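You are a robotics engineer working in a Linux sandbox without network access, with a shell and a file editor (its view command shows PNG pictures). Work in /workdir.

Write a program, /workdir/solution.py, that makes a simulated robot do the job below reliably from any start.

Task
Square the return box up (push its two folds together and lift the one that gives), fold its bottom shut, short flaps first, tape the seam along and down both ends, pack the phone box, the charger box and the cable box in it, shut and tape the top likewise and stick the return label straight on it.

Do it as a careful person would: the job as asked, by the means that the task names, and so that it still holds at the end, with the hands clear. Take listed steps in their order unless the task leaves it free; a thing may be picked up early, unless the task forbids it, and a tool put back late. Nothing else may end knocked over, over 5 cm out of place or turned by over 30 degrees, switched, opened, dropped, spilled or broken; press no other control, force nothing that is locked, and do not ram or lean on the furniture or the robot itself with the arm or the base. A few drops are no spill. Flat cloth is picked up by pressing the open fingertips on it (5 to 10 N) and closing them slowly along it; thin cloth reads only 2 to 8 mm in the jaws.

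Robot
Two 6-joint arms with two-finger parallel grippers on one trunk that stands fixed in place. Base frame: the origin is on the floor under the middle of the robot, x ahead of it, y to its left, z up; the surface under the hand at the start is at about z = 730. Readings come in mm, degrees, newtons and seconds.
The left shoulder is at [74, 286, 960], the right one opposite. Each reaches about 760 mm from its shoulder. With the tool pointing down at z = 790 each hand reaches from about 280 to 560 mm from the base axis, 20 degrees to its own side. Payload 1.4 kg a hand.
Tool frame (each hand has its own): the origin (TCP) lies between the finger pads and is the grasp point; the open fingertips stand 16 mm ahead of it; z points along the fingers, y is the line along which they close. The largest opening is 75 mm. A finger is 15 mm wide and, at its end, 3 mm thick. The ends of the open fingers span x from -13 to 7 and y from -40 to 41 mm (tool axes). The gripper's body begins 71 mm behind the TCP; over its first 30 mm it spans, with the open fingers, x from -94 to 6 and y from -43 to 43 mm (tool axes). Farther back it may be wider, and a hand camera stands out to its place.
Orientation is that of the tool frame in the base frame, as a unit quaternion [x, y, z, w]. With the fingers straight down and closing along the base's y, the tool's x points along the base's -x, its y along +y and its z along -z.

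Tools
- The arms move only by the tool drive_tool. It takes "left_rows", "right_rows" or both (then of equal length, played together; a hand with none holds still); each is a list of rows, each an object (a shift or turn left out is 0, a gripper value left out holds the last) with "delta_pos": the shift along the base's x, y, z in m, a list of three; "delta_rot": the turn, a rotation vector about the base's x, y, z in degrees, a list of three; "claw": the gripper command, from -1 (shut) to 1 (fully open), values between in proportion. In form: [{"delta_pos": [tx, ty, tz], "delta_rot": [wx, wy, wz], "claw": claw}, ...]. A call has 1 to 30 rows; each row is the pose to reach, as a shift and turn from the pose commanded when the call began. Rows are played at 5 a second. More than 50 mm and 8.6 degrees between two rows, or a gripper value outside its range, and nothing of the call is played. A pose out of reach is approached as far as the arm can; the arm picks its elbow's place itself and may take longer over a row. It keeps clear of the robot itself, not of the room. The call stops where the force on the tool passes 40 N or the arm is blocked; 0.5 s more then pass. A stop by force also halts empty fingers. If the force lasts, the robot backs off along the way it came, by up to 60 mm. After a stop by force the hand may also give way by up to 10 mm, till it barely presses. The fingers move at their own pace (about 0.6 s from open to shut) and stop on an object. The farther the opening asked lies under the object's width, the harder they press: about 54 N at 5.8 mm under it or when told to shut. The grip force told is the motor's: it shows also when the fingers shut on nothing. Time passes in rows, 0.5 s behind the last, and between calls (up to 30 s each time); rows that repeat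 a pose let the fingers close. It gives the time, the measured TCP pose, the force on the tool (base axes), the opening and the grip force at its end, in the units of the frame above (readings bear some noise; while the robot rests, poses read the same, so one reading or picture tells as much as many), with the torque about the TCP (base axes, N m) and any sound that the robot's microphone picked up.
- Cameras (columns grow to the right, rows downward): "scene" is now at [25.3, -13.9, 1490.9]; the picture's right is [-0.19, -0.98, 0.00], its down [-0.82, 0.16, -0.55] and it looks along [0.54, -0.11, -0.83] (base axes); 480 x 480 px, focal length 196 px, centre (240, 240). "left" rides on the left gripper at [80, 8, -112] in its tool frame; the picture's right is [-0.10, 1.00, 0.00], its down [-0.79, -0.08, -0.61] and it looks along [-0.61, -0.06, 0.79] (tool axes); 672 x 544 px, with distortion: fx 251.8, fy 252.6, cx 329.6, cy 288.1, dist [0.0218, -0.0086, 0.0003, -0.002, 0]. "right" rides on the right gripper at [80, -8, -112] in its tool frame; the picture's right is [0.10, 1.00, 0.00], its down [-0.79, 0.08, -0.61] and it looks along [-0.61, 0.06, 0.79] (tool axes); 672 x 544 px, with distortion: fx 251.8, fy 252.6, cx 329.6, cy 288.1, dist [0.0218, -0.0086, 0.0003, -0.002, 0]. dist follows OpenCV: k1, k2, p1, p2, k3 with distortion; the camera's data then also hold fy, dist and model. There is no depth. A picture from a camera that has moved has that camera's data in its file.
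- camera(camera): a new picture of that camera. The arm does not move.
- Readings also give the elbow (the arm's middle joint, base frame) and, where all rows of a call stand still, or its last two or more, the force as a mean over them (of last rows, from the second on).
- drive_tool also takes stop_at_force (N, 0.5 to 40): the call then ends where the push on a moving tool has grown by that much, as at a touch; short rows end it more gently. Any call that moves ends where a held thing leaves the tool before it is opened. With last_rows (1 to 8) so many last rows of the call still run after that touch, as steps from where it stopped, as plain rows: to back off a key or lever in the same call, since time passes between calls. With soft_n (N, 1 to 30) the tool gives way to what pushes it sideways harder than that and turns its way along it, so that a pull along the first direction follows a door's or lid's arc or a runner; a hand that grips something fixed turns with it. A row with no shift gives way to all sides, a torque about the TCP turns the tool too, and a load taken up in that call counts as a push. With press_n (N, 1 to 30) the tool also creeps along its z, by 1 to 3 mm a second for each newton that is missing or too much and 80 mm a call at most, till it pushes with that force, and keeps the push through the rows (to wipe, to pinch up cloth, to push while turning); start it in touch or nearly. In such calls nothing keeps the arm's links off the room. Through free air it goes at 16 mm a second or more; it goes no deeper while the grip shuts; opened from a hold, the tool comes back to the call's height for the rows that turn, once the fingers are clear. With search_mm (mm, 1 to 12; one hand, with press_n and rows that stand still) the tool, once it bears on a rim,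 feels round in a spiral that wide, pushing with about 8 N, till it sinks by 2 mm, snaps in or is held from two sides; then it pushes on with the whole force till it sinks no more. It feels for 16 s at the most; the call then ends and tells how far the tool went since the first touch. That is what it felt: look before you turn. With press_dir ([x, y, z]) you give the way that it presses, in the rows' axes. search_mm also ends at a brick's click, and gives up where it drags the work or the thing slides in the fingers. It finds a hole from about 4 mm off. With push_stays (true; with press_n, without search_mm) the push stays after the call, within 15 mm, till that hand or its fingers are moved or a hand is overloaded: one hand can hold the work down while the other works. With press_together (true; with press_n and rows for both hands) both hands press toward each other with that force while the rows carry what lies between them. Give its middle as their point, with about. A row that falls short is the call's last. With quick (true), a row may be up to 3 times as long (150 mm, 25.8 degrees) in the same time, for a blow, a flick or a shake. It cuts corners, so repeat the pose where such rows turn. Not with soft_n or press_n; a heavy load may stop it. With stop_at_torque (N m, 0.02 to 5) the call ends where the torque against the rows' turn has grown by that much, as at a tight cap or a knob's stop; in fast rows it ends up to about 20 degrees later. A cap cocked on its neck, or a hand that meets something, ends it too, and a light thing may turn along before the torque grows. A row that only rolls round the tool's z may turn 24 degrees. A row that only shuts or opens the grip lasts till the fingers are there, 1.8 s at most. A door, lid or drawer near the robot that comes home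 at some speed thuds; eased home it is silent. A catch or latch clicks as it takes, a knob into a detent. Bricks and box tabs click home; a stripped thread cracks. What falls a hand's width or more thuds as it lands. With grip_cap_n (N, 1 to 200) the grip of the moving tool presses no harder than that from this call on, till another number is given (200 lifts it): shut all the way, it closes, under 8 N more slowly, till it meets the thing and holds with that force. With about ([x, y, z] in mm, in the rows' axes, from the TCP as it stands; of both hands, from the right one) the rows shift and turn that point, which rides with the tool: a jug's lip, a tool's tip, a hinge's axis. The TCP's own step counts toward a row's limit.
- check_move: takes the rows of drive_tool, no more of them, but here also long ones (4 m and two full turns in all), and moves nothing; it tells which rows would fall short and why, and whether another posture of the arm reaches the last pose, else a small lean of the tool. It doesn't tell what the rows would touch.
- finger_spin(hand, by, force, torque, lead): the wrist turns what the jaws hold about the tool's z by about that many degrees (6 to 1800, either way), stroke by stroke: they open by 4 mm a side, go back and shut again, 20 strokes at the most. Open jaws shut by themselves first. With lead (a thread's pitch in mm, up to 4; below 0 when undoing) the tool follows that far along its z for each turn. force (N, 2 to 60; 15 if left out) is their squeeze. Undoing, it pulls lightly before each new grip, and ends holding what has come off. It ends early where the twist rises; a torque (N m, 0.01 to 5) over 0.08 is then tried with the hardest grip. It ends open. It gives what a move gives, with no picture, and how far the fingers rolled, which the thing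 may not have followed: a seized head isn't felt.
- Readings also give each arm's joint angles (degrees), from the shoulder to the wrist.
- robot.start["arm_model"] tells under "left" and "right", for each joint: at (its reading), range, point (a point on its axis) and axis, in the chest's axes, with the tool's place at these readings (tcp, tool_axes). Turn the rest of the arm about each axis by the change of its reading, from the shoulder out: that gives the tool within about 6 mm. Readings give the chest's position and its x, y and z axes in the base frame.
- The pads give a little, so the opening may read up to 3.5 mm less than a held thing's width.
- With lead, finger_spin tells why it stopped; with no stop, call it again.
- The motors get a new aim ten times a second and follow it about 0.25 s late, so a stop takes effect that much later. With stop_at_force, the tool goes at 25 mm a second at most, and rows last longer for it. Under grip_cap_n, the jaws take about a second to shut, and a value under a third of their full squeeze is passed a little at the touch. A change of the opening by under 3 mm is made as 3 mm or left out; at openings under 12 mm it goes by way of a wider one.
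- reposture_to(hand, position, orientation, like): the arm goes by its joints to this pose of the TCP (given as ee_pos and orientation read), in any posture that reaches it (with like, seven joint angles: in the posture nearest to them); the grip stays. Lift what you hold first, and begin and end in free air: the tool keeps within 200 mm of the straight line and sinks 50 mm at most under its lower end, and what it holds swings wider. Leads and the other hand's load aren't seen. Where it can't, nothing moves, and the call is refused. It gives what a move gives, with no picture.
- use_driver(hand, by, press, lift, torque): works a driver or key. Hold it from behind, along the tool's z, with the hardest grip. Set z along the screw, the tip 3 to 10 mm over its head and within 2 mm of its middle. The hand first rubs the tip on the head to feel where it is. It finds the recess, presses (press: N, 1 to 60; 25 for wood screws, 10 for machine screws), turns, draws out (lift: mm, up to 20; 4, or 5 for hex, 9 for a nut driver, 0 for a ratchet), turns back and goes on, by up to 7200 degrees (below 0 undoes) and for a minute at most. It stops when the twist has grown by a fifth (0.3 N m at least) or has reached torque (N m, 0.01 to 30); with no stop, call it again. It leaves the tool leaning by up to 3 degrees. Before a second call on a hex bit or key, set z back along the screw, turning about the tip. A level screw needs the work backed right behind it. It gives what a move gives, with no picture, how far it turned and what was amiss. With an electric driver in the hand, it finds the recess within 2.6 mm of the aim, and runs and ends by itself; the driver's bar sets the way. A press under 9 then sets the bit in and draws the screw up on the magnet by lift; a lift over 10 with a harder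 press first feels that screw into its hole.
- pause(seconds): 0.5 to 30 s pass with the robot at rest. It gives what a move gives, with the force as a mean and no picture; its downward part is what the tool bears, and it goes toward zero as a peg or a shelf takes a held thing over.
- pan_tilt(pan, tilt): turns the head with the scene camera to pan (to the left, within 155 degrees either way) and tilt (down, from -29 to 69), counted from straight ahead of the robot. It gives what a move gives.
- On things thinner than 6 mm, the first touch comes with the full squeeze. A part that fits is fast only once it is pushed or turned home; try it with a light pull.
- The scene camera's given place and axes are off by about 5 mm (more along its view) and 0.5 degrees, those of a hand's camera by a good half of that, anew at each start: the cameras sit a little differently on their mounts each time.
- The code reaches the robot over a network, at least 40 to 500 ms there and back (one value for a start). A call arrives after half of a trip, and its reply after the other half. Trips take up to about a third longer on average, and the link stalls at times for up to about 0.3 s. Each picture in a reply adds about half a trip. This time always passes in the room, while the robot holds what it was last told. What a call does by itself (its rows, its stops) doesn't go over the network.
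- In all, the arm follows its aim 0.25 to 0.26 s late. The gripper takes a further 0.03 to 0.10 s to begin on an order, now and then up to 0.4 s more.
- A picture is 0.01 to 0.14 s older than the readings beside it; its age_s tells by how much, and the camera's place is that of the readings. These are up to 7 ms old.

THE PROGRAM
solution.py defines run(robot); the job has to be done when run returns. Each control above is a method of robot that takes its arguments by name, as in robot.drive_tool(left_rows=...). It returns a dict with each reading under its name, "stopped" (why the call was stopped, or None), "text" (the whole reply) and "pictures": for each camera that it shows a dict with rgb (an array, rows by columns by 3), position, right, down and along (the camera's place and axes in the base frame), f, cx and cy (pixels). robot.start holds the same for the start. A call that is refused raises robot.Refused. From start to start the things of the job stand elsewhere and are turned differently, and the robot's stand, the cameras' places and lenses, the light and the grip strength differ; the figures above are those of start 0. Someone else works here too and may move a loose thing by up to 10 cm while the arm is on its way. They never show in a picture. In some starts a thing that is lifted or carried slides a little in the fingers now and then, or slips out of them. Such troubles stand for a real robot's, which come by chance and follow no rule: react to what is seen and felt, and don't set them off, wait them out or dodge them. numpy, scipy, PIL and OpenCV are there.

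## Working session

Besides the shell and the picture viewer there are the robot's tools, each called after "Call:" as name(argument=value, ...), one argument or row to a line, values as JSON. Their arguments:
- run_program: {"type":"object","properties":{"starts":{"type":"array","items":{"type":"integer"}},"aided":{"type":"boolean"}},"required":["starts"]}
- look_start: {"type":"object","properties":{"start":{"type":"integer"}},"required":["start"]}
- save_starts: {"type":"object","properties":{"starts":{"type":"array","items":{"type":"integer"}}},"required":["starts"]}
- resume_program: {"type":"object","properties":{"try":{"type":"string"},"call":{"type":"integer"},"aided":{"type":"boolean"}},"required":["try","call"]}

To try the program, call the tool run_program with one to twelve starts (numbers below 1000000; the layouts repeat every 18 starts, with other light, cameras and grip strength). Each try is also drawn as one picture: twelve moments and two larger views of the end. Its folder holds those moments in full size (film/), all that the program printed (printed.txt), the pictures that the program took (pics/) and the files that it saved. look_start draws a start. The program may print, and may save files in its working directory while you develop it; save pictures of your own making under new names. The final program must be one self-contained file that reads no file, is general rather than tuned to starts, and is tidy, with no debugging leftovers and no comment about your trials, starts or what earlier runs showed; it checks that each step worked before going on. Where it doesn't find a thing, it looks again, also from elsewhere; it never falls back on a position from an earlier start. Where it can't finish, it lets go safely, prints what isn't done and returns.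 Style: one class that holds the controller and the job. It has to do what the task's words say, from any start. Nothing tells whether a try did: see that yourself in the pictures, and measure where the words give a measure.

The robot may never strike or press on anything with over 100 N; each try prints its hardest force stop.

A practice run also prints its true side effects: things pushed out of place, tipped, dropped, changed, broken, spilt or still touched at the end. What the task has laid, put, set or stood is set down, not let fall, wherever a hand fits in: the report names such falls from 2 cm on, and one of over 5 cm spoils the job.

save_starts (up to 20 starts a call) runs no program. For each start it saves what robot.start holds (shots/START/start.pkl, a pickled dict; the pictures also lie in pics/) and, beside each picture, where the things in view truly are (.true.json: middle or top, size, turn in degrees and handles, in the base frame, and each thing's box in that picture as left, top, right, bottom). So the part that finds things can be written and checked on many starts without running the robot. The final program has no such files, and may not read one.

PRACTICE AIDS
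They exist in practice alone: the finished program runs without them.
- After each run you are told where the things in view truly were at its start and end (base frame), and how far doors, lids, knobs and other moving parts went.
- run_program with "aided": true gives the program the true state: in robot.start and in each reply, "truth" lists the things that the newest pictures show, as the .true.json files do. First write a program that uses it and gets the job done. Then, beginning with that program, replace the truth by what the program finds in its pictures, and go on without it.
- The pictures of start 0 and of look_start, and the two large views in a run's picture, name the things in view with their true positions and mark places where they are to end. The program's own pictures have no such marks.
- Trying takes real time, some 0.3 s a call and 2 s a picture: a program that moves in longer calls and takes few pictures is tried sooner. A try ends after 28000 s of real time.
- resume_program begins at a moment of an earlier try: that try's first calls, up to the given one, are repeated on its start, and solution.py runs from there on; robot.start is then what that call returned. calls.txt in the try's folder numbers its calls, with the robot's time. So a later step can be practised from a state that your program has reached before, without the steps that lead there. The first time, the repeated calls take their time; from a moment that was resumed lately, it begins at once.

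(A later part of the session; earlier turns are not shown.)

```bash
cd /workdir; cat src/d_see.py
```

```text
    # ------------------------------------------------------------ where things are
    def box_pose(self, state):
        """Middle and axes of the box; a lying one has its z toward the robot."""
        x, y, yaw, skew = state[:4]
        u, w = heading(yaw), heading(yaw + 90)
        if self.stance == "lying":
            return np.array([x, y, TABLE + 4 + 70 * sin(skew)]), np.column_stack([u, Z, -w])
        return np.array([x, y, TABLE + (48 if self.bottom_shut else 116)]), np.column_stack([u, w, Z])

    def parts(self, name, whole=False, state=None):
        """The thing as blocks. Its state is x, y and yaw; the box adds its skew and the angles of its four upper flaps."""
        state = self.things[name] if state is None else state
        if name == "box":
            return placed(box_parts(state[3], state[4:], 90 * self.bottom_shut), *self.box_pose(state))
        for hand, held in self.held.items():
            if held and held.name == name:
                return placed(placed(shape(name, whole), *self.in_hand(hand, state)), *self.tool(hand))
        return placed(shape(name, whole, self.lie[name]), np.array([*state[:2], TABLE]), turned(state[2] * Z))

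    def colour(self, name):
        return COLOURS["roll" if name == "gun" and self.lie[name] else name]

    def in_hand(self, hand, state=None):
        """Origin and axes of the held thing in those of the tool. Its state is how it has shifted and turned in the fingers."""
        held = self.held[hand]
        state = self.things[held.name] if state is None else state
        turn = turned(state[3:])
        return turn @ held.origin + state[:3], turn @ held.axes

    def picture(self, camera):
        """A new view, with the arms blanked out of it."""
        if not self.at_rest:
            self.now, self.at_rest = self.robot.pause(seconds=0.6), True
        shot = self.robot.camera(camera=camera)["pictures"][camera]
        left, _, right = np.linalg.svd(np.column_stack([shot["right"], shot["down"], shot["along"]]))
        rgb = cv2.GaussianBlur(np.asarray(shot["rgb"], np.float32), (0, 0), 0.7)
        view = SimpleNamespace(camera=camera, position=np.array(shot["position"], float), axes=left @ right, nudge=np.zeros(6), rgb=rgb,
                               focal=np.array([shot["f"], shot.get("fy", shot["f"])]), centre=np.array([shot["cx"], shot["cy"]]),
                               dist=shot.get("dist", np.zeros(5)))
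        if camera in HANDS:
            position, axes = tool_pose(BASES[camera], self.read_joints(camera))
            view.position, view.axes = (view.position - position) @ axes, axes.T @ view.axes
            view.joints = self.joints(camera) - self.offsets[camera]
        red, green, blue = np.log(rgb + 3).transpose(2, 0, 1)
        view.tones = np.dstack([red - green, blue - green, green])
        eye, hidden = self.eye(view), np.zeros(green.shape, np.uint8)
        for hand in HANDS:
            balls = arm_balls(self.base(hand), self.joints(hand), hand_balls(self.width(hand)))
            depths = (balls[:, :3] - eye[0]) @ eye[1][:, 2]
            for pixel, depth, radius in zip(project(view, eye, balls[:, :3]), depths, balls[:, 3] + (8 if hand == camera else 16)):
                if depth > radius + 15:
                    cv2.circle(hidden, pixel.astype(int), int(shot["f"] * radius / depth), 1, -1)
        view.tones[hidden > 0] = np.nan
        return view

    def eye(self, view):
        """The camera's place and axes, as far as they are known."""
        error = self.mounts[view.camera] + view.nudge
        position, axes = view.position + view.axes @ error[:3], view.axes @ turned(error[3:])
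        if view.camera not in HANDS:
            return position, axes
        tcp, tool = self.tool(view.camera, view.joints + self.offsets[view.camera])
        return tcp + tool @ position, tool @ axes

    def marks(self, name, view, spacing):
        others = [part for other in self.things if other not in (name, "sticker") for part in self.parts(other, whole=True)]
        return outline(self.parts(name), others, self.eye(view)[0], spacing / view.focal[0])

    def find(self, name, view, but=()):
        """Search the whole table for a thing that lies on it; its best place, and how well that fits."""
        flat = self.parts(name, state=np.r_[0, 0, 0, 2, np.zeros(4)])
        height = max(centre[2] for centre, _, _ in flat)
        flat = [(centre * [1, 1, 0], axes, half + 30 * np.abs(axes[2])) for centre, axes, half in flat]
        grid = GRID + height * Z
        tones = self.against_table(view, grid)
        free = self.covered(view, grid, [self.table]) & ~self.covered(view, grid, self.obstacles(but=[name, *but]))
        tone = np.nan_to_num(np.clip(tones @ self.colour(name), -0.5 * (name == "label"), 1)) * free
        tone = cv2.morphologyEx(tone, cv2.MORPH_CLOSE, np.ones((5, 5) if name == "phone" else (3, 3)))
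        size = 4 * int(max(np.linalg.norm(centre) + half[:2].max() for centre, _, half in flat) / 4) + 60
        patch = np.stack(np.meshgrid(*[np.arange(-size, size + 1, 4.0)] * 2, 0, 0, indexing="ij"), -1)[:, :, 0]
        best = -np.inf, None
        for yaw in np.arange(-180, 180 if name == "gun" else 0, 7.5):
            away = gap(patch, placed(flat, TCP, turned(yaw * Z)))
            inside, ring = away < 0, (away > 10) & (away < 30)
            fit = cv2.filter2D(tone, -1, inside / inside.sum() - ring / ring.sum())
            if fit.max() > best[0]:
                best = fit.max(), np.array([*grid[np.unravel_index(fit.argmax(), fit.shape)][:2], yaw])
        return best[::-1]

    def covered(self, view, grid, blocks):
        """Where on the grid the view shows one of the blocks."""
        eye, mask = self.eye(view), np.zeros(view.tones.shape[:2], np.float32)
        for centre, axes, half in blocks:
            corners = project(view, eye, centre + (np.array(list(itertools.product((-1, 1), repeat=3))) * (half + 3)) @ axes.T)
            cv2.fillConvexPoly(mask, cv2.convexHull(np.round(corners).astype(np.int32)), 1)
        return sample(mask, project(view, eye, grid)) > 0.5

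    def against_table(self, view, points):
        """The view's tones at the points, less that of the bare table."""
        middle = np.array(list(itertools.product(range(250, 680, 15), range(-500, 200, 15), [TABLE])))
        table, tones = (sample(view.tones, project(view, self.eye(view), where)) for where in (middle, points))
        return tones - np.nanmedian(table, axis=0)

    def map_table(self, view):
        """Take the table's rim from a view of it."""
        tones = np.nan_to_num(self.against_table(view, GRID + TABLE * Z), nan=9)
        bare = (np.abs(tones[..., 0] - tones[..., 1]) < 0.07) & (np.abs(tones[..., 2]) < 0.35)
        _, labels, stats, _ = cv2.connectedComponentsWithStats(cv2.morphologyEx(bare.astype(np.uint8), cv2.MORPH_OPEN, np.ones((5, 5))))
        points = GRID[labels == 1 + stats[1:, cv2.CC_STAT_AREA].argmax()]
        centre, size, yaw = cv2.minAreaRect(points[:, :2].astype(np.float32))
        self.table = block((*centre, TABLE), (size[0] - 24, size[1] - 24, 0), turned(yaw * Z))

    def seek(self, name, views, reach, swing):
        """Move a thing to where, within reach and swing of its place, its outline fits the views best."""
        state, step = self.things[name], max(reach / 8, 3.0)
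        shifts = np.array(list(itertools.product(*[np.arange(-reach, reach + 1, step)] * 2, [0])))
        turns, middle = np.linspace(-swing, swing, 2 * int(swing / 5) + 3), np.array([*state[:2], 0])
        score = np.zeros((len(turns), len(shifts))) - 0.5 * np.linalg.norm(shifts, axis=1) / reach - 0.5 * np.abs(turns[:, None]) / swing
        for view in views:
            marks, eye = self.marks(name, view, 5 if view.camera == "scene" else 20), self.eye(view)
            pairs = (marks.points + np.array([-1, 1])[:, None, None] * (step + 2) * marks.out)[:, marks.outer] - middle
            for row, turn in zip(score, turns):
                inner, outer = project(view, eye, (pairs @ turned(turn * Z).T + middle)[:, None] + shifts[:, None])
                row += np.nan_to_num(contrast(view, self.colour(name), inner, outer), nan=0.25).sum(1)
        turn, shift = np.unravel_index(score.argmax(), score.shape)
        state[:3] += *shifts[shift, :2], turns[turn]
        return score.max()

    def align(self, view, names):
        """Turn the view's camera till the things' outlines fit it."""
        for span, step in ((7, 1.4), (1.4, 0.7)):
            (position, axes), nods = self.eye(view), np.arange(-span, span + 0.1, step)
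            turns = np.array(list(itertools.product(nods, nods, np.linspace(-0.7, 0.7, 5) * span)))
            score = -0.1 * np.linalg.norm(turns, axis=1)
            for name in names:
                marks = self.marks(name, view, 12)
                wide = np.radians(step) * np.linalg.norm(marks.points - position, axis=1, keepdims=True) * marks.out
                inner, outer = (project(view, (position, axes @ turned(turns)), marks.points + side * wide) for side in (-1, 1))
                score += np.nan_to_num(contrast(view, self.colour(name), inner, outer), nan=0.25).sum(1)
            view.nudge[3:] += turns[score.argmax()]

    def mount_from_fingers(self, views):
        """What is known of a hand camera's mount, as mean and spread, from where it sees the open fingertips."""
        view, equations = views[0], []
        backdrop = np.sort([view.rgb[..., 1] for view in views], axis=0)[-2:].mean(0)
        for side in (-1, 1):
            tip = np.array([6.2, 38.5 * side, 15.5])
            guess = project(view, (view.position, view.axes), tip)
            patch = cv2.resize(cv2.getRectSubPix(backdrop, (35, 35), guess.tolist()), None, fx=4, fy=4, interpolation=cv2.INTER_CUBIC)
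            rows, columns = np.nonzero(patch <= np.percentile(patch, (3, 60)).mean())
            apex = guess + (np.array([columns[rows < rows.min() + 5].mean(), rows.min()]) - 69.5) / 4
            across = np.c_[np.eye(2), (view.centre - apex) / view.focal]
            equations += list(np.c_[across, across @ ((tip - view.position) @ view.axes)])
        equations = np.array(equations)
        shift, miss = np.linalg.lstsq(equations[:, :3], equations[:, 3], rcond=None)[:2]
        if miss.sum() > 1.5 or np.abs(shift).max() > 15:
            return np.zeros(6), np.array([2.5, 2.5, 5, 0.25, 0.25, 0.25])
        return np.r_[shift, 0, 0, 0], np.array([0.7, 0.7, 1.2, 0.25, 0.25, 0.25])

    def fit(self, views, spreads, reaches, calibrate=None):
        """Adjust the things, within the spreads given for their states, till their outlines lie on the views' edges.

        With calibrate (mean and spread of each camera's mount), the arms' offsets and the cameras' mounts are adjusted too.
        Gives, for each thing and view, the number of outline points that lie on an edge and the number in sight.
        """
        unknown = {name: (self.things[name], self.things[name].copy(), np.array(spread, float)) for name, spread in spreads.items()}
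        for index, view in enumerate(views):
            sway = [0.5, 0.5, 0.5, 0.05, 0.05, 0.05] if view.camera == "scene" else [1.2, 1.2, 1.2 if len(views) > 1 else 5, 0.25, 0.25, 0.25]
            unknown[index] = view.nudge, np.zeros(6), np.array(sway)
            if calibrate:
                unknown["mount", view.camera] = self.mounts[view.camera], *calibrate[view.camera]
            if calibrate and view.camera in HANDS:
                unknown["offset", view.camera] = self.offsets[view.camera], *OFFSETS
        ends = np.cumsum([len(value) for value, _, _ in unknown.values()])
        slots = {key: slice(end - len(unknown[key][0]), end) for key, end in zip(unknown, ends)}

        def varied(key, function):
            value, results = unknown[key][0], []
            for i in range(len(value)):
                value[i] += 0.01
                results.append(function())
                value[i] -= 0.01
            return results

        for reach in reaches:
            rows, misses, weights, tally = [], [], [], {name: np.zeros((len(views), 2)) for name in spreads}
            shapes = {name: (self.parts(name), varied(name, lambda: self.parts(name))) for name in spreads}
            for index, view in enumerate(views):
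                eye, span = self.eye(view), max(1.5, reach / 2) if view.camera == "scene" else reach
                eyes = {key: varied(key, lambda: self.eye(view)) for key in (index, ("mount", view.camera), ("offset", view.camera)) if key in unknown}
                for name, (parts, others) in shapes.items():
                    marks = self.marks(name, view, 3 if view.camera == "scene" else 6)
                    pixels = project(view, eye, marks.points)
                    normals = project(view, eye, marks.points + marks.out) - pixels
                    tangents = project(view, eye, marks.points + np.cross(marks.out, marks.points - eye[0]) / 300) - pixels
                    tangents /= np.linalg.norm(tangents, axis=1, keepdims=True) + 1e-9
                    normals -= tangents * (normals * tangents).sum(1, keepdims=True)
                    normals /= np.linalg.norm(normals, axis=1, keepdims=True) + 1e-9
                    miss, clear = find_edges(view, self.colour(name), pixels, normals, marks.outer, span)
                    tally[name][index] = ((clear > 0.3) & (np.abs(miss) < 1.5) & marks.outer).sum(), (~np.isnan(clear) & marks.outer).sum()
                    row = np.zeros((len(pixels), ends[-1]))
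                    changed = {key: [project(view, other, marks.points) for other in eyes[key]] for key in eyes}
                    changed[name] = [project(view, eye, points_of(marks, other)) for other in others]
                    for key, results in changed.items():
                        row[:, slots[key]] = ((np.array(results) - pixels) * normals).sum(-1).T / 0.01
                    use = clear > 0.1
                    rows, misses, weights = rows + [row[use]], misses + [np.c_[miss, np.full(len(miss), span)][use]], weights + [clear[use]]
            rows, (misses, spans), weights = np.vstack(rows), np.vstack(misses).T, np.concatenate(weights)
            off, spread = (np.concatenate([part(*entry) for entry in unknown.values()]) for part in (lambda v, m, s: v - m, lambda v, m, s: s))
            change, loose = np.zeros(ends[-1]), np.zeros(ends[-1])
            for index in range(len(views)):
                loose[slots[index]] = 0.1
            for scale in (2, 1, 0.5, 0.3, 0.3):
                trust = 0.3 * weights / (1 + ((misses - rows @ change) / (scale * spans)) ** 2) ** 2
                firm = 1 / (spread ** 2 + loose * (off + change) ** 2 + 1e-8)
                change = np.linalg.solve(rows.T @ (rows * trust[:, None]) + np.diag(firm), rows.T @ (trust * misses) - firm * off)
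            for key, (value, _, _) in unknown.items():
                value += change[slots[key]]
        return tally

    def discover(self, name, view):
        """Look for a thing all over the table in one view; tell whether it was found."""
        state, fit = self.find(name, view)
        if fit > 0.45:
            self.things[name] = np.r_[state, 2, 0, 0, 0, 0] if name == "box" else state
            self.seek(name, [view], 12, 90 if name == "charger" else 12)
        return fit > 0.45

    def find_leaflet(self, view):
        trials = []
        for place in itertools.product((600, 800), (-400, -200, 0, 200)):
            self.things["leaflet"] = np.array([*place, -90.0])
            self.seek("leaflet", [view], 110, 15)
            trials.append((self.seek("leaflet", [view], 30, 6), self.things["leaflet"]))
        self.things["leaflet"] = max(trials, key=lambda trial: trial[0])[1]

    def face_carton(self, views):
        """Turn the flat carton's yaw, if need be, so that the slots between its upper flaps lie left of its middle."""
        state = self.things["box"]
        local = np.array(list(itertools.product((-25, 25), np.arange(-12, 13), np.r_[-108:-55:4, 56:109:4])))
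        points = np.c_[local[:, 0] + local[:, 1], local[:, 2], np.full(len(local), 9)] @ turned(state[2] * Z).T + [*state[:2], TABLE]
        light = np.ma.masked_invalid([sample(view.tones, project(view, self.eye(view), points))[:, 2] for view in views])
        lines = light.reshape(len(views), 2, 25, -1).mean(-1)
        if (lines.mean(-1) - lines.min(-1)).sum(0).argmax():
            state[2] = wrap(state[2] + 180)

    def calibrate(self, views):
        """Fit the arms' offsets, the cameras' mounts and the things' places to views from many postures."""
        mounts = {hand: self.mount_from_fingers([view for view in views if view.camera == hand]) for hand in HANDS}
        mounts["scene"] = np.zeros(6), np.array([2, 2, 4, 0.2, 0.2, 0.2])
        spreads = {name: np.pad([15, 15, 6], (0, len(state) - 3)) for name, state in self.things.items()}
        self.fit(views[:1], spreads, (6, 4, 3))
        for reaches in ((12, 8, 5, 3), (5, 3, 2, 2)):
            for view in views[1:]:
                view.nudge[:] = 0
                self.align(view, [name for name in self.things if name not in ("gun", "leaflet")])
            tally = self.fit(views, spreads, reaches, mounts)
        return tally

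    def survey(self):
        """Find everything, and learn from the same pictures where the hands and cameras truly are."""
        self.rebase()
        self.things.clear()
        self.park()
        self.now = self.robot.pan_tilt(pan=-12, tilt=58)
        views = [self.picture("scene")]
        self.map_table(views[0])
        self.find_leaflet(views[0])
        missing = [name for name in ("box", "gun", "label", "charger", "cable", "phone") if not self.discover(name, views[0])]
        for hand in HANDS:
            for q in SURVEY:
                self.assume(hand, q)
                views.append(self.picture(hand))
            self.park(hand)
        self.calibrate(views)
        for name in missing:
            if not any(self.discover(name, view) and self.measure(name, views, 20, 12) > FITS for view in views):
                raise RuntimeError(f"the {name} is nowhere to be seen")
        self.face_carton(views)
        self.surveyed = True

    def measure(self, name, views, reach, swing):
        """Fit a thing to the views from within reach and swing of its place; give the share of its outline that they bear out."""
        spread, spans = [12, 12, 8], (8, 5, 3, 2)
        if name in self.carried():
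            spread, spans = np.array([5, 1, 4, 1, 3, 1]) * reach / 24, (reach / 2, reach / 3, reach / 5, *spans)
        elif name == "box":
            stiff = self.sealed or self.things[name][3] < 10
            spread += [0 if stiff or self.bottom_shut else 8] + [0 if stiff else 10] * 4
        for view in views:
            view.nudge[:] = 0
        while reach > 15 and name not in self.carried():
            self.seek(name, views, reach, swing)
            reach, swing = reach / 5, swing / 5
        on_edge, in_sight = self.fit(views, {name: spread}, spans)[name].sum(0)
        self.share = on_edge / max(in_sight, 20), in_sight
        return on_edge / max(in_sight, 50 if name == "gun" else 20)

    def look(self, name, cameras=CAMERAS):
        """Find a thing again, where it should be or farther off; give how far that is from where it should be."""
        expected, lie, views = self.things[name], self.lie[name], [self.picture(camera) for camera in cameras]
        others = [] if name in self.carried() else [other for other in LIES.get(name, ()) if other != lie]
        fits = [(FITS - 0.12 * bool(lie), lie, expected)]
        for self.lie[name], reach, swing in [(lie, 24, 12)] + [(other, 130, 90) for other in (lie, *others)]:
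            self.things[name] = expected.copy()
            fits.append((self.measure(name, views, reach, swing) - 0.04 * (self.lie[name] != lie), self.lie[name], self.things[name]))
            if fits[-1][0] > (0.85 if name in ITEMS or self.lie[name] else FITS):
                break
        _, self.lie[name], self.things[name] = max(fits, key=lambda fit: fit[0])
        if self.things[name] is expected:
            raise RuntimeError(f"the {name} is not where it should be")
        return np.linalg.norm(self.things[name][:3] - expected[:3]) + 100 * (self.lie[name] != lie)
```

```bash
cd /workdir; cat src/e_hand.py
```

```text
    # ------------------------------------------------------------ moving things about
    def take(self, name, choose):
        """Grip a thing with the hand and the grasp, in the thing's own axes, that choose() gives; give these two."""
        lie = self.lie[name]
        for _ in range(3):
            if self.lie[name] != lie:
                raise RuntimeError(f"the {name} has tipped over")
            hand, grasp = choose()
            self.travel(hand, above(on(self.things[name], grasp), HOVER))
            if self.look(name, [hand]) < 15 and self.can_take(hand, name, grasp, margin=1):
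                break
        else:
            raise RuntimeError(f"the {name} does not stay in its place")
        spot = on(self.things[name], grasp)
        self.go(step=20, **{hand: [above(spot, 35), spot]})
        width, force, weight, centre = GRIPS[name]
        if abs(self.grip(hand, 0, force) - width) > 4:
            raise RuntimeError(f"the fingers missed the {name}")
        position, axes = pose_of(grasp)
        origin = -(position + self.miss(hand)[2] * Z) @ axes
        balls = balls_of(placed(shape(name, whole=True), origin, axes.T))
        self.held[hand] = SimpleNamespace(name=name, origin=origin, axes=axes.T, weight=weight, centre=origin + centre @ axes,
                                          balls=balls, opening=grasp.opening, source=self.things[name])
        self.homes.setdefault(name, self.things[name])
        self.things[name] = np.zeros(6)
        return hand, grasp

    def holding(self, hand, state, height=TABLE):
        """The spot at which the held thing has this state."""
        origin, axes = self.in_hand(hand)
        return on(state, Spot(TCP, axes.T, origin), height)

    def lower(self, hand, state, height=TABLE, opening=None):
        """From above its place, set the held thing down and let go of it."""
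        held, spot = self.held[hand], self.holding(hand, state, height)
        self.go(step=25, **{hand: above(spot, 20)})
        self.go(step=8, **{hand: above(spot, 2)})
        self.held[hand], self.things[held.name] = None, np.array(state[:3], float)
        self.go(rows=3, **{hand: spot})
        self.grip(hand, opening or held.opening)

    def carry(self, hand, state, rise):
        """Lift the held thing, bring it to another place on the table and leave it there."""
        self.shift(hand, rise * Z, step=15, rows=3)
        goal = above(self.holding(hand, state), rise)
        way = np.array([self.joints_at(hand, spot) for spot in line(self.aim[hand], goal, 20)])
        if joint_room(way - self.offsets[hand]).min() > 3 and self.clearance(hand, way, self.balls(hand), self.obstacles()).min() > 12:
            self.go(**{hand: goal})
        else:
            self.travel(hand, goal)
        self.lower(hand, state)
        self.shift(hand, HOVER * Z)

    def can_take(self, hand, name, grasp, state=None, more=(), margin=5):
        spot = on(self.things[name] if state is None else state, grasp)
        return self.can_reach(hand, [spot, above(spot, HOVER)], [*self.obstacles(but=[name]), *more], margin)

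    def room_round(self, name, states):
        """The least gap between a thing, at any of these states, and the others."""
        return gap(np.array([balls_of(self.parts(name, True, state)) for state in states]), self.obstacles(but=[name])).min()

    def weight(self, name):
        return GRIPS[name][2] if name in GRIPS else 1.2 + sum(self.weight(item) for item in ITEMS if item not in self.things)

    def slide(self, name, goal, slack):
        """Slide a thing to within the slack (mm, degrees) of a goal (x, y, yaw)."""
        for _ in range(8):
            if near(self.things[name], goal, slack):
                return
            self.stroke(name, goal, turn=slack[1] < 180)
        raise RuntimeError(f"the {name} does not slide to its place")

    def stroke(self, name, goal, turn=False):
        """Slide a thing toward a goal under pressing fingertips. Where it has stayed behind before, they press harder."""
        def tips(state, rise=0, push=TCP):
            return {hand: moved(riding(state, touch), rise * Z, push=push) for hand, touch in touches.items()}

        touches, way = self.plan_slide(name, goal, turn)
        press, drag = 2.5 + 1.7 * self.weight(name) + 2.5 * min(self.lagged[name], 3), 1 + self.weight(name)
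        self.park(*(hand for hand in HANDS if hand not in touches))
        for hand, spot in tips(way[0], 60).items():
            self.travel(hand, spot)
        if self.look(name, ["scene", *touches]) > 15:
            return
        way += np.linspace(1, 0, len(way))[:, None] * (self.things[name][:3] - way[0])
        self.go(step=20, **tips(way[0], 4))
        self.go(rows=4, **tips(way[0], 0, -press * Z))
        paths = {hand: [tips(state)[hand] for state in way] for hand in touches}
        self.go(step=14, **{hand: [b._replace(push=drag * unit(b.point - a.point) - press * Z) for a, b in zip(path, path[1:])]
                            for hand, path in paths.items()})
        for _ in range(3):
            short = {hand: (path[-1].point - self.where(hand)) * [1, 1, 0] for hand, path in paths.items()}
            self.note("slid", *short.values())
            if np.abs([*short.values()]).max() > 3:
                self.go(rows=3, **{hand: moved(self.aim[hand], short[hand]) for hand in touches})
        self.things[name][:3] = way[-1]
        self.go(rows=3, **tips(way[-1], 2))
        self.go(**tips(way[-1], 60))
        self.look(name, ["scene", *touches])
        self.lagged[name] = (self.lagged[name] + 1) * (np.linalg.norm(self.things[name][:2] - way[-1, :2]) > 0.3 * np.linalg.norm(way[0, :2] - way[-1, :2]) + 8)

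    def plan_slide(self, name, goal, turn):
        """Fingertips on the thing (two turn it, one only draws it along) and a free way toward the goal."""
        state, blocks = self.things[name], self.obstacles(but=[name])
        start, goal = state[:3], np.array([*goal[:2], state[2] + np.clip(wrap(goal[2] - state[2]), -50, 50)])
        top, across = balls_of(self.parts(name, whole=True))[:, 2].max() - TABLE + 2 * (name == "box"), 95 * heading(90 - (start[2] + goal[2]) / 2)
        top = 108 if name == "gun" and self.lie[name] > 1 else top
        plans = [({"left": across, "right": -across}, goal, 17)] * turn
        plans += [({hand: TCP}, np.r_[goal[:2], start[2]], count) for count in (17, 9) for hand in HANDS[::1 if goal[1] > 0 else -1]]

        def room(way):
            return min(20, self.room_round(name, [np.r_[step, state[3:]] for step in way]))

        def fingers(hand, point, way, tilts):
            out = heading(bearing(way[len(way) // 2, :2] + turned(way[len(way) // 2, 2] * Z)[:2] @ point - BASES[hand][:2]))
            touches = (Spot(point + top * Z, turned(aside * out) @ frame(sin(lean) * out - cos(lean) * Z, -out) @ turned(roll * Z), opening=0)
                       for lean, aside, roll in tilts)
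            return next((touch for touch in touches if self.can_reach(hand, [above(riding(step, touch), rise) for step in way[::4] for rise in (0, 60)], blocks)), None)

        upright = [(lean, 0, 0) for lean in (8, 0, -10, 15, 22)]
        tilted = sorted(itertools.product((0, 15, 30, 40, 50, 56, 64, 72), (0, -20, 20, -40, 40), (0, -45, 45, -90, 90)), key=lambda tilt: np.abs(tilt) @ [1, 1, 0.2])
        for tilts, (points, end, count) in itertools.product((upright, tilted), plans):
            way = max(((np.linspace(start, end, 17) + np.outer(sin(np.linspace(0, 180, 17)), [*bulge, 0]))[:count]
                       for bulge in sorted(itertools.product(range(-90, 91, 30), repeat=2), key=np.linalg.norm)), key=lambda way: room(way[2:]))
            touches = {hand: fingers(hand, point, way, tilts) for hand, point in points.items()}
            if all(touches.values()) and room(way[2:]) > min(15, room([start])):
                arms = [[arm_balls(self.base(hand), self.joints_at(hand, riding(step, touch)), hand_balls(0)) for hand, touch in touches.items()] for step in way[::4]]
                if len(touches) == 1 or min(apart(*pair) for pair in arms) > self.elbow_room + 12:
                    return touches, way
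        raise RuntimeError(f"no hand can slide the {name}")

    # ------------------------------------------------------------ making room
    def packing_grasp(self, name, place=None):
        """The left hand's grasp with which an item fits into the box, if the hand can take it so where it lies, or with ease at a place."""
        pitch, off = PACKING[name][:2]
        grasps = [item_grasp(name, flip, pitch, 0, off) for flip in (0, 180)]
        open_box = block((*FILLING[:2], TABLE + 80), (226, 176, 160), turned(FILLING[2] * Z))
        more, margin = ([], 3) if place is None else ([open_box], 5)
        return next((grasp for grasp in grasps if not self.lie[name] and self.can_take("left", name, grasp, place, more, margin)), None)

    def lies_aside(self, name, place=None):
        """Whether an item is out of the way and can be packed from where it lies, or from a place."""
        return balls_of(self.parts(name, True, place))[:, 1].min() > ASIDE - 10 * (place is None) and self.packing_grasp(name, place)

    def plan_aside(self, name):
        """A grasp of the left hand and a place for the item beside the work, or None."""
        options = sorted(itertools.product((0, 180), range(-55, 56, 5), (0, -8, 8, -16, 16), (0, -12, 12, -24, 24)),
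                         key=lambda option: np.abs(option) @ [0, 1, 5, 0.7])
        _, width, height = ITEMS[name]
        grasps = (item_grasp(name, *option) for option in options)
        grasps = (grasp for grasp in grasps if grasp.point[2] + abs(grasp.axes[2, 1]) * width / 2 < height - 11)
        places = sorted(itertools.product(range(330, 561, 15), range(ASIDE + 25, 420, 15), range(0, 360, 30)),
                        key=lambda place: np.hypot(place[0] - 330, 2 * (place[1] - ASIDE)))
        places = [np.array(place) for place in places if gap(np.array([[*place[:2], TABLE, 0]]), [self.table]) < 1]
        for grasp in itertools.islice((grasp for grasp in grasps if self.can_take("left", name, grasp)), 0, 200, 20):
            for place in places:
                if self.can_take("left", name, grasp, place) and self.room_round(name, [place]) > 32 and self.lies_aside(name, place):
                    return grasp, place

    def set_aside(self, name):
        """Put an item where it is out of the way and can be packed from; tell whether the left hand could."""
        plan = self.plan_aside(name)

        def choose():
            nonlocal plan
            if not self.can_take("left", name, plan[0]):
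                plan = self.plan_aside(name)
            if not plan:
                raise RuntimeError(f"the {name} is out of reach")
            return "left", plan[0]

        if plan:
            self.take(name, choose)
            self.carry("left", plan[1], 50)
            self.look(name, ["left"])
        return bool(plan)

    def bring_near(self, name):
        """Slide an item to where the left hand can take it."""
        state = self.things[name]
        shifts = sorted(itertools.product(range(-160, 161, 20), range(-160, 161, 20), [0]), key=np.linalg.norm)
        grasps = [item_grasp(name, flip, pitch, 0, 0) for flip in (0, 180) for pitch in (-15, 0, 15)]
        for goal in state + shifts:
            if self.room_round(name, [goal]) > 25 and any(self.can_take("left", name, grasp, goal) for grasp in grasps):
                self.stroke(name, goal)
                return self.park("right")
        raise RuntimeError(f"there is no room to bring the {name} to")

    def topple(self, name):
        """Draw the top of an item that stands on a side or an end to where there is room, so that it comes to lie flat."""
        def room(goal):
            return min(40, self.room_round(name, [goal])) - 2 * max(0, gap(np.array([[*goal[:2], TABLE, 15]]), [self.table]) + 15)

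        state = self.things[name]
        self.stroke(name, max((state + 50 * heading(state[2] + side) for side in (-90, 90)), key=room))

    def clear_table(self):
        """Put the items that are still to be packed aside."""
        for _ in range(12):
            strays = sorted((name for name in ITEMS if name in self.things and not self.lies_aside(name)), key=lambda name: -self.lie[name])
            if not strays:
                return
            if self.lie[strays[0]]:
                self.topple(strays[0])
            elif not any(self.set_aside(name) for name in strays):
                self.bring_near(strays[0])
        raise RuntimeError("the items are still in the way")

    def plan_gun(self, goal):
        """A grasp of the right hand and the place, at the goal or on the way to it, to which it can carry the tape gun; or None."""
        state = self.things["gun"]
        options = sorted(itertools.product(range(-60, -130, -12), range(-15, -46, -5), (0, -6, 6, -12, 12)), key=lambda option: np.abs(option) @ [1, 0.4, 2])
        grasps = [gun_grasp(-48, 0, pitch, 0) for pitch in (12, 0, 24)] + [gun_grasp(along, 180, pitch, lean) for along, pitch, lean in options]
        grasps = [grasp for grasp in grasps if self.can_take("right", "gun", grasp)]
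        ends = [state + part * np.r_[goal[:2] - state[:2], wrap(goal[2] - state[2])] for part in (1, 0.85, 0.7, 0.5)]
        return next(((grasp, end) for end in ends for grasp in grasps if self.can_take("right", "gun", grasp, end)), None)

    def turn_gun_over(self):
        """Hang the overturned tape gun from its handle's end, which turns between the pads, and lay it down the other way."""
        def choose():
            nonlocal flip, up
            for top, pitch, width, flip in itertools.product((-40, -20, -55, 20), (0, -15, -30), (0, 150, 300, -150), (0, 180)):
                up = hoisting(flip, (pitch, top), width, 1)
                if self.can_reach("right", [on(self.things["gun"], spot) for spot in (*up, above(up[0], HOVER))], self.obstacles(but=["gun"])):
                    return "right", up[0]
            raise RuntimeError("the overturned tape gun is out of reach")

        flip = up = None
        self.take("gun", choose)
        self.things["gun"], self.held["right"] = self.held["right"].source, None
        goal = np.array([*GUN_STAND[:2], 150 if flip else 15])
        down = [on(goal, spot._replace(opening=0)) for spot in hoisting(180 - flip, (-45, -80), 350, 0)[::-1]]
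        self.grip("right", 0, 22)
        self.go(step=15, right=[on(self.things["gun"], spot._replace(opening=0)) for spot in up[1:]])
        self.grip("right", 0)
        self.travel("right", down[0], but=["gun"])
        for force, spots in ((200, down[1]), (18, down[2]), (35, down[3:])):
            self.grip("right", 0, force)
            self.go(step=12, right=spots)
            self.note("down")
        self.things["gun"], self.lie["gun"] = goal, 0
        self.grip("right", 60)
        self.shift("right", HOVER * Z)
        self.look("gun", ["scene", "right"])

    def move_gun(self, goal, slack):
        """Move the tape gun to within the slack (mm, degrees) of a goal, in one go or more."""
        def choose():
            nonlocal plan
            plan = self.plan_gun(goal)
            if not plan:
                raise RuntimeError("the tape gun is out of reach")
            return "right", plan[0]

        for _ in range(10):
            state, lie = self.things["gun"], self.lie["gun"]
            if not lie and near(state, goal, slack):
                return
            plan = not lie and self.plan_gun(goal)
            if plan:
                self.take("gun", choose)
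                self.carry("right", plan[1], 22)
                self.look("gun", ["right"])
            elif lie > 1:
                self.stroke("gun", state + 65 * heading(state[2] + GUN_LIES[lie][1]))
            elif lie and near(state, GUN_STAND, (50, 180)):
                self.turn_gun_over()
            else:
                self.homes.setdefault("gun", state.copy())
                self.stroke("gun", GUN_STAND if lie else goal)
        raise RuntimeError("the tape gun is not in its place")
```

```bash
cd /workdir; sed -n 1,250p src/f_box.py
```

```text
    # ------------------------------------------------------------ the box
    def expect(self, hand, limit, what):
        if np.linalg.norm(self.miss(hand)) > limit:
            raise RuntimeError(f"the {hand} hand lost {what}")

    def see_box(self):
        self.watch()
        self.look("box")

    def approach(self, **spots):
        """Bring the hands to spots by the box."""
        for hand, spot in spots.items():
            self.travel(hand, spot)
        self.confirm_box()

    def confirm_box(self):
        """Make sure that the box is still where it was last seen."""
        known = self.things["box"].copy()
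        for cameras in (["scene"], CAMERAS):
            with contextlib.suppress(RuntimeError):
                if self.look("box", cameras) < 18:
                    self.things["box"] = known
                    return
            self.things["box"] = known.copy()
        raise RuntimeError("the box has been moved")

    def bring_box(self, goal, slack=(24, 6)):
        """Bring the box to within the slack (mm, degrees) of a goal, if it is not there."""
        if self.sealed or self.stance == "lying":
            return self.slide("box", goal, (slack[0], 180))
        for _ in range(4):
            if near(self.things["box"], goal, slack):
                return
            self.draw_box(goal)
        raise RuntimeError("the box does not come to its place")

    def draw_box(self, goal):
        """Draw the open box toward the goal by one of its long flaps."""
        start = self.things["box"][:3].copy()
        from_above = Spot(np.array([-45, -77, 58.0]), frame(0.9 * X + 0.2 * Y - Z, -X), TCP, 45)
        grasps = [from_above] * int(self.flap("near") < LEANING) + [long_spot(1, self.flap("far")), long_spot(-1, self.flap("near"))]
        for part, grasp in itertools.product((1, 0.5), grasps):
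            way = start + np.outer(np.linspace(0, part, 20), np.r_[goal[:2] - start[:2], wrap(goal[2] - start[2])])
            if self.can_reach("left", [self.rim(above(grasp, 0, back), state) for state in way[::19] for back in (0, 55)], self.obstacles(but=["box"])):
                break
        else:
            raise RuntimeError("the box is out of reach")
        self.approach(left=self.rim(above(grasp, 10, 55)))
        self.pinch("left", self.rim(grasp))
        self.go(step=12, turn=3, left=[self.rim(grasp._replace(opening=0), state) for state in way[1:]])
        self.things["box"][:3] = way[-1]
        self.unpinch("left", 0, 55)
        self.see_box()

    def square_up(self):
        """Push the flat carton's two folds together and lift the right one over, till the carton stays open as a tube."""
        self.clear_table()
        self.slide("box", SQUARING, (15, 6))
        self.move_gun(GUN_STAND, (25, 8))
        self.see_box()
        flat = self.things["box"].copy()
        stop = Spot(-169 * X + 2 * Z, frame(sin(56) * X - cos(56) * Z, -Y), opening=0)
        fork = Spot(174 * X + 2 * Z, turned(-10 * Z) @ frame(-sin(48) * X - cos(48) * Z, -Y), TIP - 3 * Y, 6)

        def fold(angle, push=TCP):
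            return on(flat, fork._replace(point=25 * X + 4 * Z + 140 * (cos(angle) * X + sin(angle) * Z), at=TIP + 5 * Y, push=push))

        self.approach(left=on(flat, moved(stop, -16 * X + 45 * Z)), right=on(flat, moved(fork, 16 * X + 45 * Z)))
        self.go(step=15, left=on(flat, moved(stop, -12 * X + 3 * Z)), right=on(flat, moved(fork, 12 * X + 3 * Z)))
        for away, inward, down in ((12, 0, 2), (12, 0, 2), (0, 1, 2.5), (0, 2.5, 2.5), (0, 4, 2.7), (0, 6, 3)):
            self.go(rows=4, left=on(flat, moved(stop, -away * X, push=inward * X - down * Z)),
                    right=on(flat, moved(fork, away * X, push=-inward * X - 1.5 * Z)))
            self.note("touch")
        for angle, force in ((12, 10), (15, 14), (30, 12), (50, 7), (70, 5), (90, 4), (108, 4)):
            chord = force * unit((190 + 140 * cos(angle)) * X + 140 * sin(angle) * Z)
            self.go(step=10, rows=3, left=on(flat, stop._replace(push=chord[0] * X - 2.5 * Z)), right=fold(angle, -chord))
            self.note("sq", angle)
            if angle >= 30:
                self.expect("right", 30, "the carton's fold")
        self.go(rows=4, left=on(flat, stop), right=fold(110, -8 * Z))
        self.go(left=[on(flat, moved(stop, -away * X + rise * Z)) for away, rise in ((25, 30), (90, 85), (160, 140))])
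        for angle, force in ((125, 6), (144, 4), (144, 4), (125, 2), (105, 1), (95, 0)):
            self.go(step=10, rows=3, right=fold(angle, -force * Z))
        self.shift("right", 60 * heading(flat[2]) + 40 * Z, step=10)
        self.things["box"][:4] = *(flat[:2] - 95 * heading(flat[2])[:2]), flat[2], 85
        self.see_box()

    def stand_up(self):
        """Pinch the lying box's upper near flap, hang the box from it and stand it with that end up."""
        place, goal, deep, swivel = (LYING, FILLING, 50, -22) if self.bottom_shut else (SQUARED, FOLDING, 116, 0)
        self.bring_box(place + 6 * X, (32, 180))
        state = self.things["box"].copy()
        hinge = 70 * cos(state[3]) * X - 46 * Y + (6 + 140 * sin(state[3])) * Z

        def tool(pitch):
            return frame(cos(pitch) * Y - sin(pitch) * Z, X) @ turned(swivel * Y)

        def arc(angle, pitch=80, rise=0):
            return on(goal, Spot(np.hypot(144, 104 + deep) * (sin(angle) * Y + cos(angle) * Z) - 72 * Y + rise * Z, tool(pitch), TCP, None, 0.6 * Z))

        axes, droop = tool(38), state[7]
        edge = hinge - 70 * (cos(droop) * Y + sin(droop) * Z) - 2 * Z
        bite = Spot(edge + 15 * axes[:, 2] + 13 * axes[:, 1] * np.sign(axes[2, 1]), axes, TCP, 66)
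        self.approach(right=on(state, above(bite, 35, 55)))
        self.go(step=15, right=[on(state, above(bite, 0, back)) for back in (52, 0)])
        self.grip("right", 0, 40)
        self.note("at")
        lifted = Spot(hinge - 43 * Y + 60 * Z, axes, TCP, 0)
        self.go(rows=8, right=on(state, lifted))
        self.note("bite")
        if not 1 < self.grip("right", 0, 40) < 8:
            raise RuntimeError("the fingers missed the flap")
        hung = Spot(lifted.point + 20 * Y + (25 if self.bottom_shut else 55) * Z, tool(48), TCP, None, 1.3 * Z)
        self.go(step=12, right=on(state, hung))
        self.go(step=15, turn=4, right=arc(6, 78, 15)._replace(push=1.3 * Z))
        self.go(step=10, right=[arc(angle) for angle in np.linspace(6, np.degrees(np.arctan2(144, 104 + deep)), 4)])
        self.go(rows=2, right=self.aim["right"]._replace(push=TCP))
        self.grip("right", 26)
        self.stance, self.things["box"] = "standing", np.r_[goal, state[3], 0, 0, 0, 0]
        self.go(right=on(goal, Spot(62 * Y + (149 + deep) * Z, tool(68), TCP)))
        self.see_box()

    def rim(self, spot, state=None):
        """A spot given from the middle of the standing box's rim, in the base frame. A skewed box is taken as squared up on its near wall."""
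        if state is None:
            x, y, yaw, skew = self.things["box"][:4]
            state = np.array([x, y, yaw]) + 72 * (heading(yaw + 90) - heading(yaw + skew))
        return on(state, spot, TABLE + (90 if self.bottom_shut else 158))

    def flap(self, name):
        return self.things["box"][4 + FLAPS.index(name)]

    def set_flaps(self, **angles):
        for name, angle in angles.items():
            self.things["box"][4 + FLAPS.index(name)] = angle

    def pinch(self, hand, spot):
        """Close the fingers on a flap."""
        self.go(step=20, **{hand: spot})
        if not 1 < self.grip(hand, 0) < 8:
            raise RuntimeError("the fingers missed the flap")

    def unpinch(self, hand, rise=25, back=60):
        self.go(rows=2, **{hand: self.aim[hand]._replace(push=TCP, opening=None)})
        self.grip(hand, 30)
        self.go(**{hand: above(self.aim[hand]._replace(opening=None), rise, back)})

    def press_short(self, side, upto, holder):
        """Push a short flap over with closed fingers, while the other hand steadies the box."""
        hand, angles = OTHER[holder], np.arange(0, upto + 1, 5)
        pushes = [short_spot(side, angle, force=np.interp(angle, (0, 25, 40, 65, 95), (0, 5, 6, 6, 4.3))) for angle in angles]
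        brace = side * heading(self.things["box"][2])
        holds = [self.aim[holder]._replace(opening=0, push=np.interp(angle, (0, 20, 45, 75), (0, 3.4, 3, 0)) * brace) for angle in angles]
        self.go(rows=2, **{hand: [self.rim(spot) for spot in pushes], holder: holds})
        self.note("short")
        self.expect(hand, 20, "the short flap")

    def crease_right(self):
        """Overbend the right flap, so that it stays leaning in."""
        steady = self.rim(Spot(np.array([-45, -72, 58.0]), frame(X - Z, -X), TCP, 45))
        self.approach(left=above(steady, 25, 60), right=self.rim(moved(short_spot(1, 0, 22, lean=0.45), 10 * X + 50 * Z)))
        self.pinch("left", steady)
        self.go(step=20, right=self.rim(short_spot(1, 0, 18)))
        self.press_short(1, 105, "left")
        self.go(right=[self.rim(short_spot(1, angle)) for angle in (100, 85, 70, 55)] + [self.rim(short_spot(1, 0, -20, 100, lean=0.35))])
        self.unpinch("left")
        self.things["box"][:4] = *self.rim(Spot(TCP, np.eye(3))).point[:2], self.things["box"][2], 90
        self.set_flaps(right=55)

    def fold_shorts(self):
        """Fold the left flap in, and hold both short flaps down under the right hand's open fingers."""
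        steady = self.rim(Spot(np.array([45, -72, 58.0]), frame(0.3 * X - Z, -X), TCP, 45))
        self.approach(right=above(steady, 60), left=self.rim(above(short_spot(-1, 0, 25), 50)))
        self.go(step=20, left=self.rim(short_spot(-1, 0, 25)))
        self.pinch("right", steady)
        self.press_short(-1, 100, "right")
        self.go(left=[self.rim(short_spot(-1, 100, rho=rho, force=245 / rho)) for rho in (50, 44, 38)])
        self.unpinch("right", 55, 0)
        astride = [moved(short_spot(1, angle, force=np.interp(angle, (50, 100), (0, 3.4)), lean=0.45), 77 * Y - 38 * X, opening=OPEN)
                   for angle in range(30, 101, 5)]
        self.go(right=[self.rim(spot) for spot in (above(astride[0], 55), *astride)])
        hold = Spot(30 * Y - 2 * Z, astride[0].axes, push=-6.9 * Z)
        self.go(step=15, left=moved(self.aim["left"], 70 * Z - 60 * heading(self.things["box"][2]), push=TCP), right=self.rim(hold))
        self.note("held")
        self.expect("right", 20, "the short flaps")
        self.set_flaps(left=100, right=100)

    def fold_long(self, side, goal):
        """Pinch a long flap (-1 near, 1 far) at its left end, overbend it, and draw the box by it to the goal."""
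        name = "near" if side < 0 else "far"
        ready = self.rim(above(long_spot(side, self.flap(name)), 0, 55))
        self.travel("left", ready) if side < 0 else self.approach(left=ready)
        self.pinch("left", self.rim(long_spot(side, self.flap(name))))
        self.note("pinched")
        self.go(left=[self.rim(long_spot(side, angle)._replace(opening=0, push=-3 * Z)) for angle in np.linspace(self.flap(name), 76, 17)[1:]])
        self.note("long")
        if np.linalg.norm(self.miss("left")) > 20:
            self.go(rows=6, left=self.rim(long_spot(side, self.flap(name))._replace(opening=0)))
            raise RuntimeError(f"the {name} flap does not fold in")
        self.set_flaps(**{name: 76})
        if side < 0:
            self.shift("right", 100 * Z, step=25)
            self.watch("right")
        else:
            self.go(rows=15, left=self.aim["left"])
        leaning = [long_spot(side, angle)._replace(opening=0) for angle in np.linspace(76, 42, 6)[1:]]
        self.go(left=[self.rim(spot) for spot in leaning])
        self.go(step=10, turn=3, left=self.rim(leaning[-1], goal))
        self.things["box"][:3] = goal
        self.set_flaps(left=86, right=86, **{name: 42})
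        self.unpinch("left", 0, 55)

    def crease(self):
        """Fold the upper flaps in, the short ones first, so far that they stay leaning in."""
        if self.flap("near") < LEANING:
            self.bring_box(FOLDING)
            if self.flap("right") < 30:
                self.crease_right()
                self.see_box()
            if self.flap("right") < 30:
                raise RuntimeError("the right flap springs back")
            self.fold_shorts()
            self.fold_long(-1, FOLDING)
            self.see_box()
        if self.flap("far") < LEANING < self.flap("near"):
            self.bring_box(FOLDING, (40, 12))
            self.fold_long(1, TAPING)
            self.see_box()
        if min(self.things["box"][4:]) < LEANING:
            raise RuntimeError("a flap springs back")

    # ------------------------------------------------------------ the tape
    def roller(self, along, rise, tilt, onward=0, down=0):
        """The gun's roller so far along the seam from right to left and so high over the top, pushing on and down."""
        origin, axes = self.in_hand("right")
        gun = frame(-Y, sin(tilt) * X - cos(tilt) * Z)
        return self.rim(Spot(self.trim - along * X + (6 + rise) * Z, gun @ axes.T, origin + axes @ ROLLER, None, -onward * X - down * Z))

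    def roll(self, *pose, feel=TCP, step=10, **options):
        """Lead the roller on and steer it over the seam. Along feel it bears on the box, which tells where that face is."""
        self.go(step=step, right=self.roller(*pose), **options)
        miss = self.miss("right") @ turned(self.things["box"][2] * Z)
        self.note("roll", pose, self.trim.round())
        self.trim += np.clip(miss * feel - 0.6 * (miss + self.trim) * Y, -10, 10)

    def hold_longs(self):
        """Press both long flaps shut under the left hand's two fingertips."""
        def hold(rise, opening=OPEN, force=0, along=-60):
            return self.rim(Spot(along * X + (8 + rise) * Z, frame(sin(42) * X - cos(42) * Z, -X), np.array([3, 0, 16.0]), opening, -force * Z))
```

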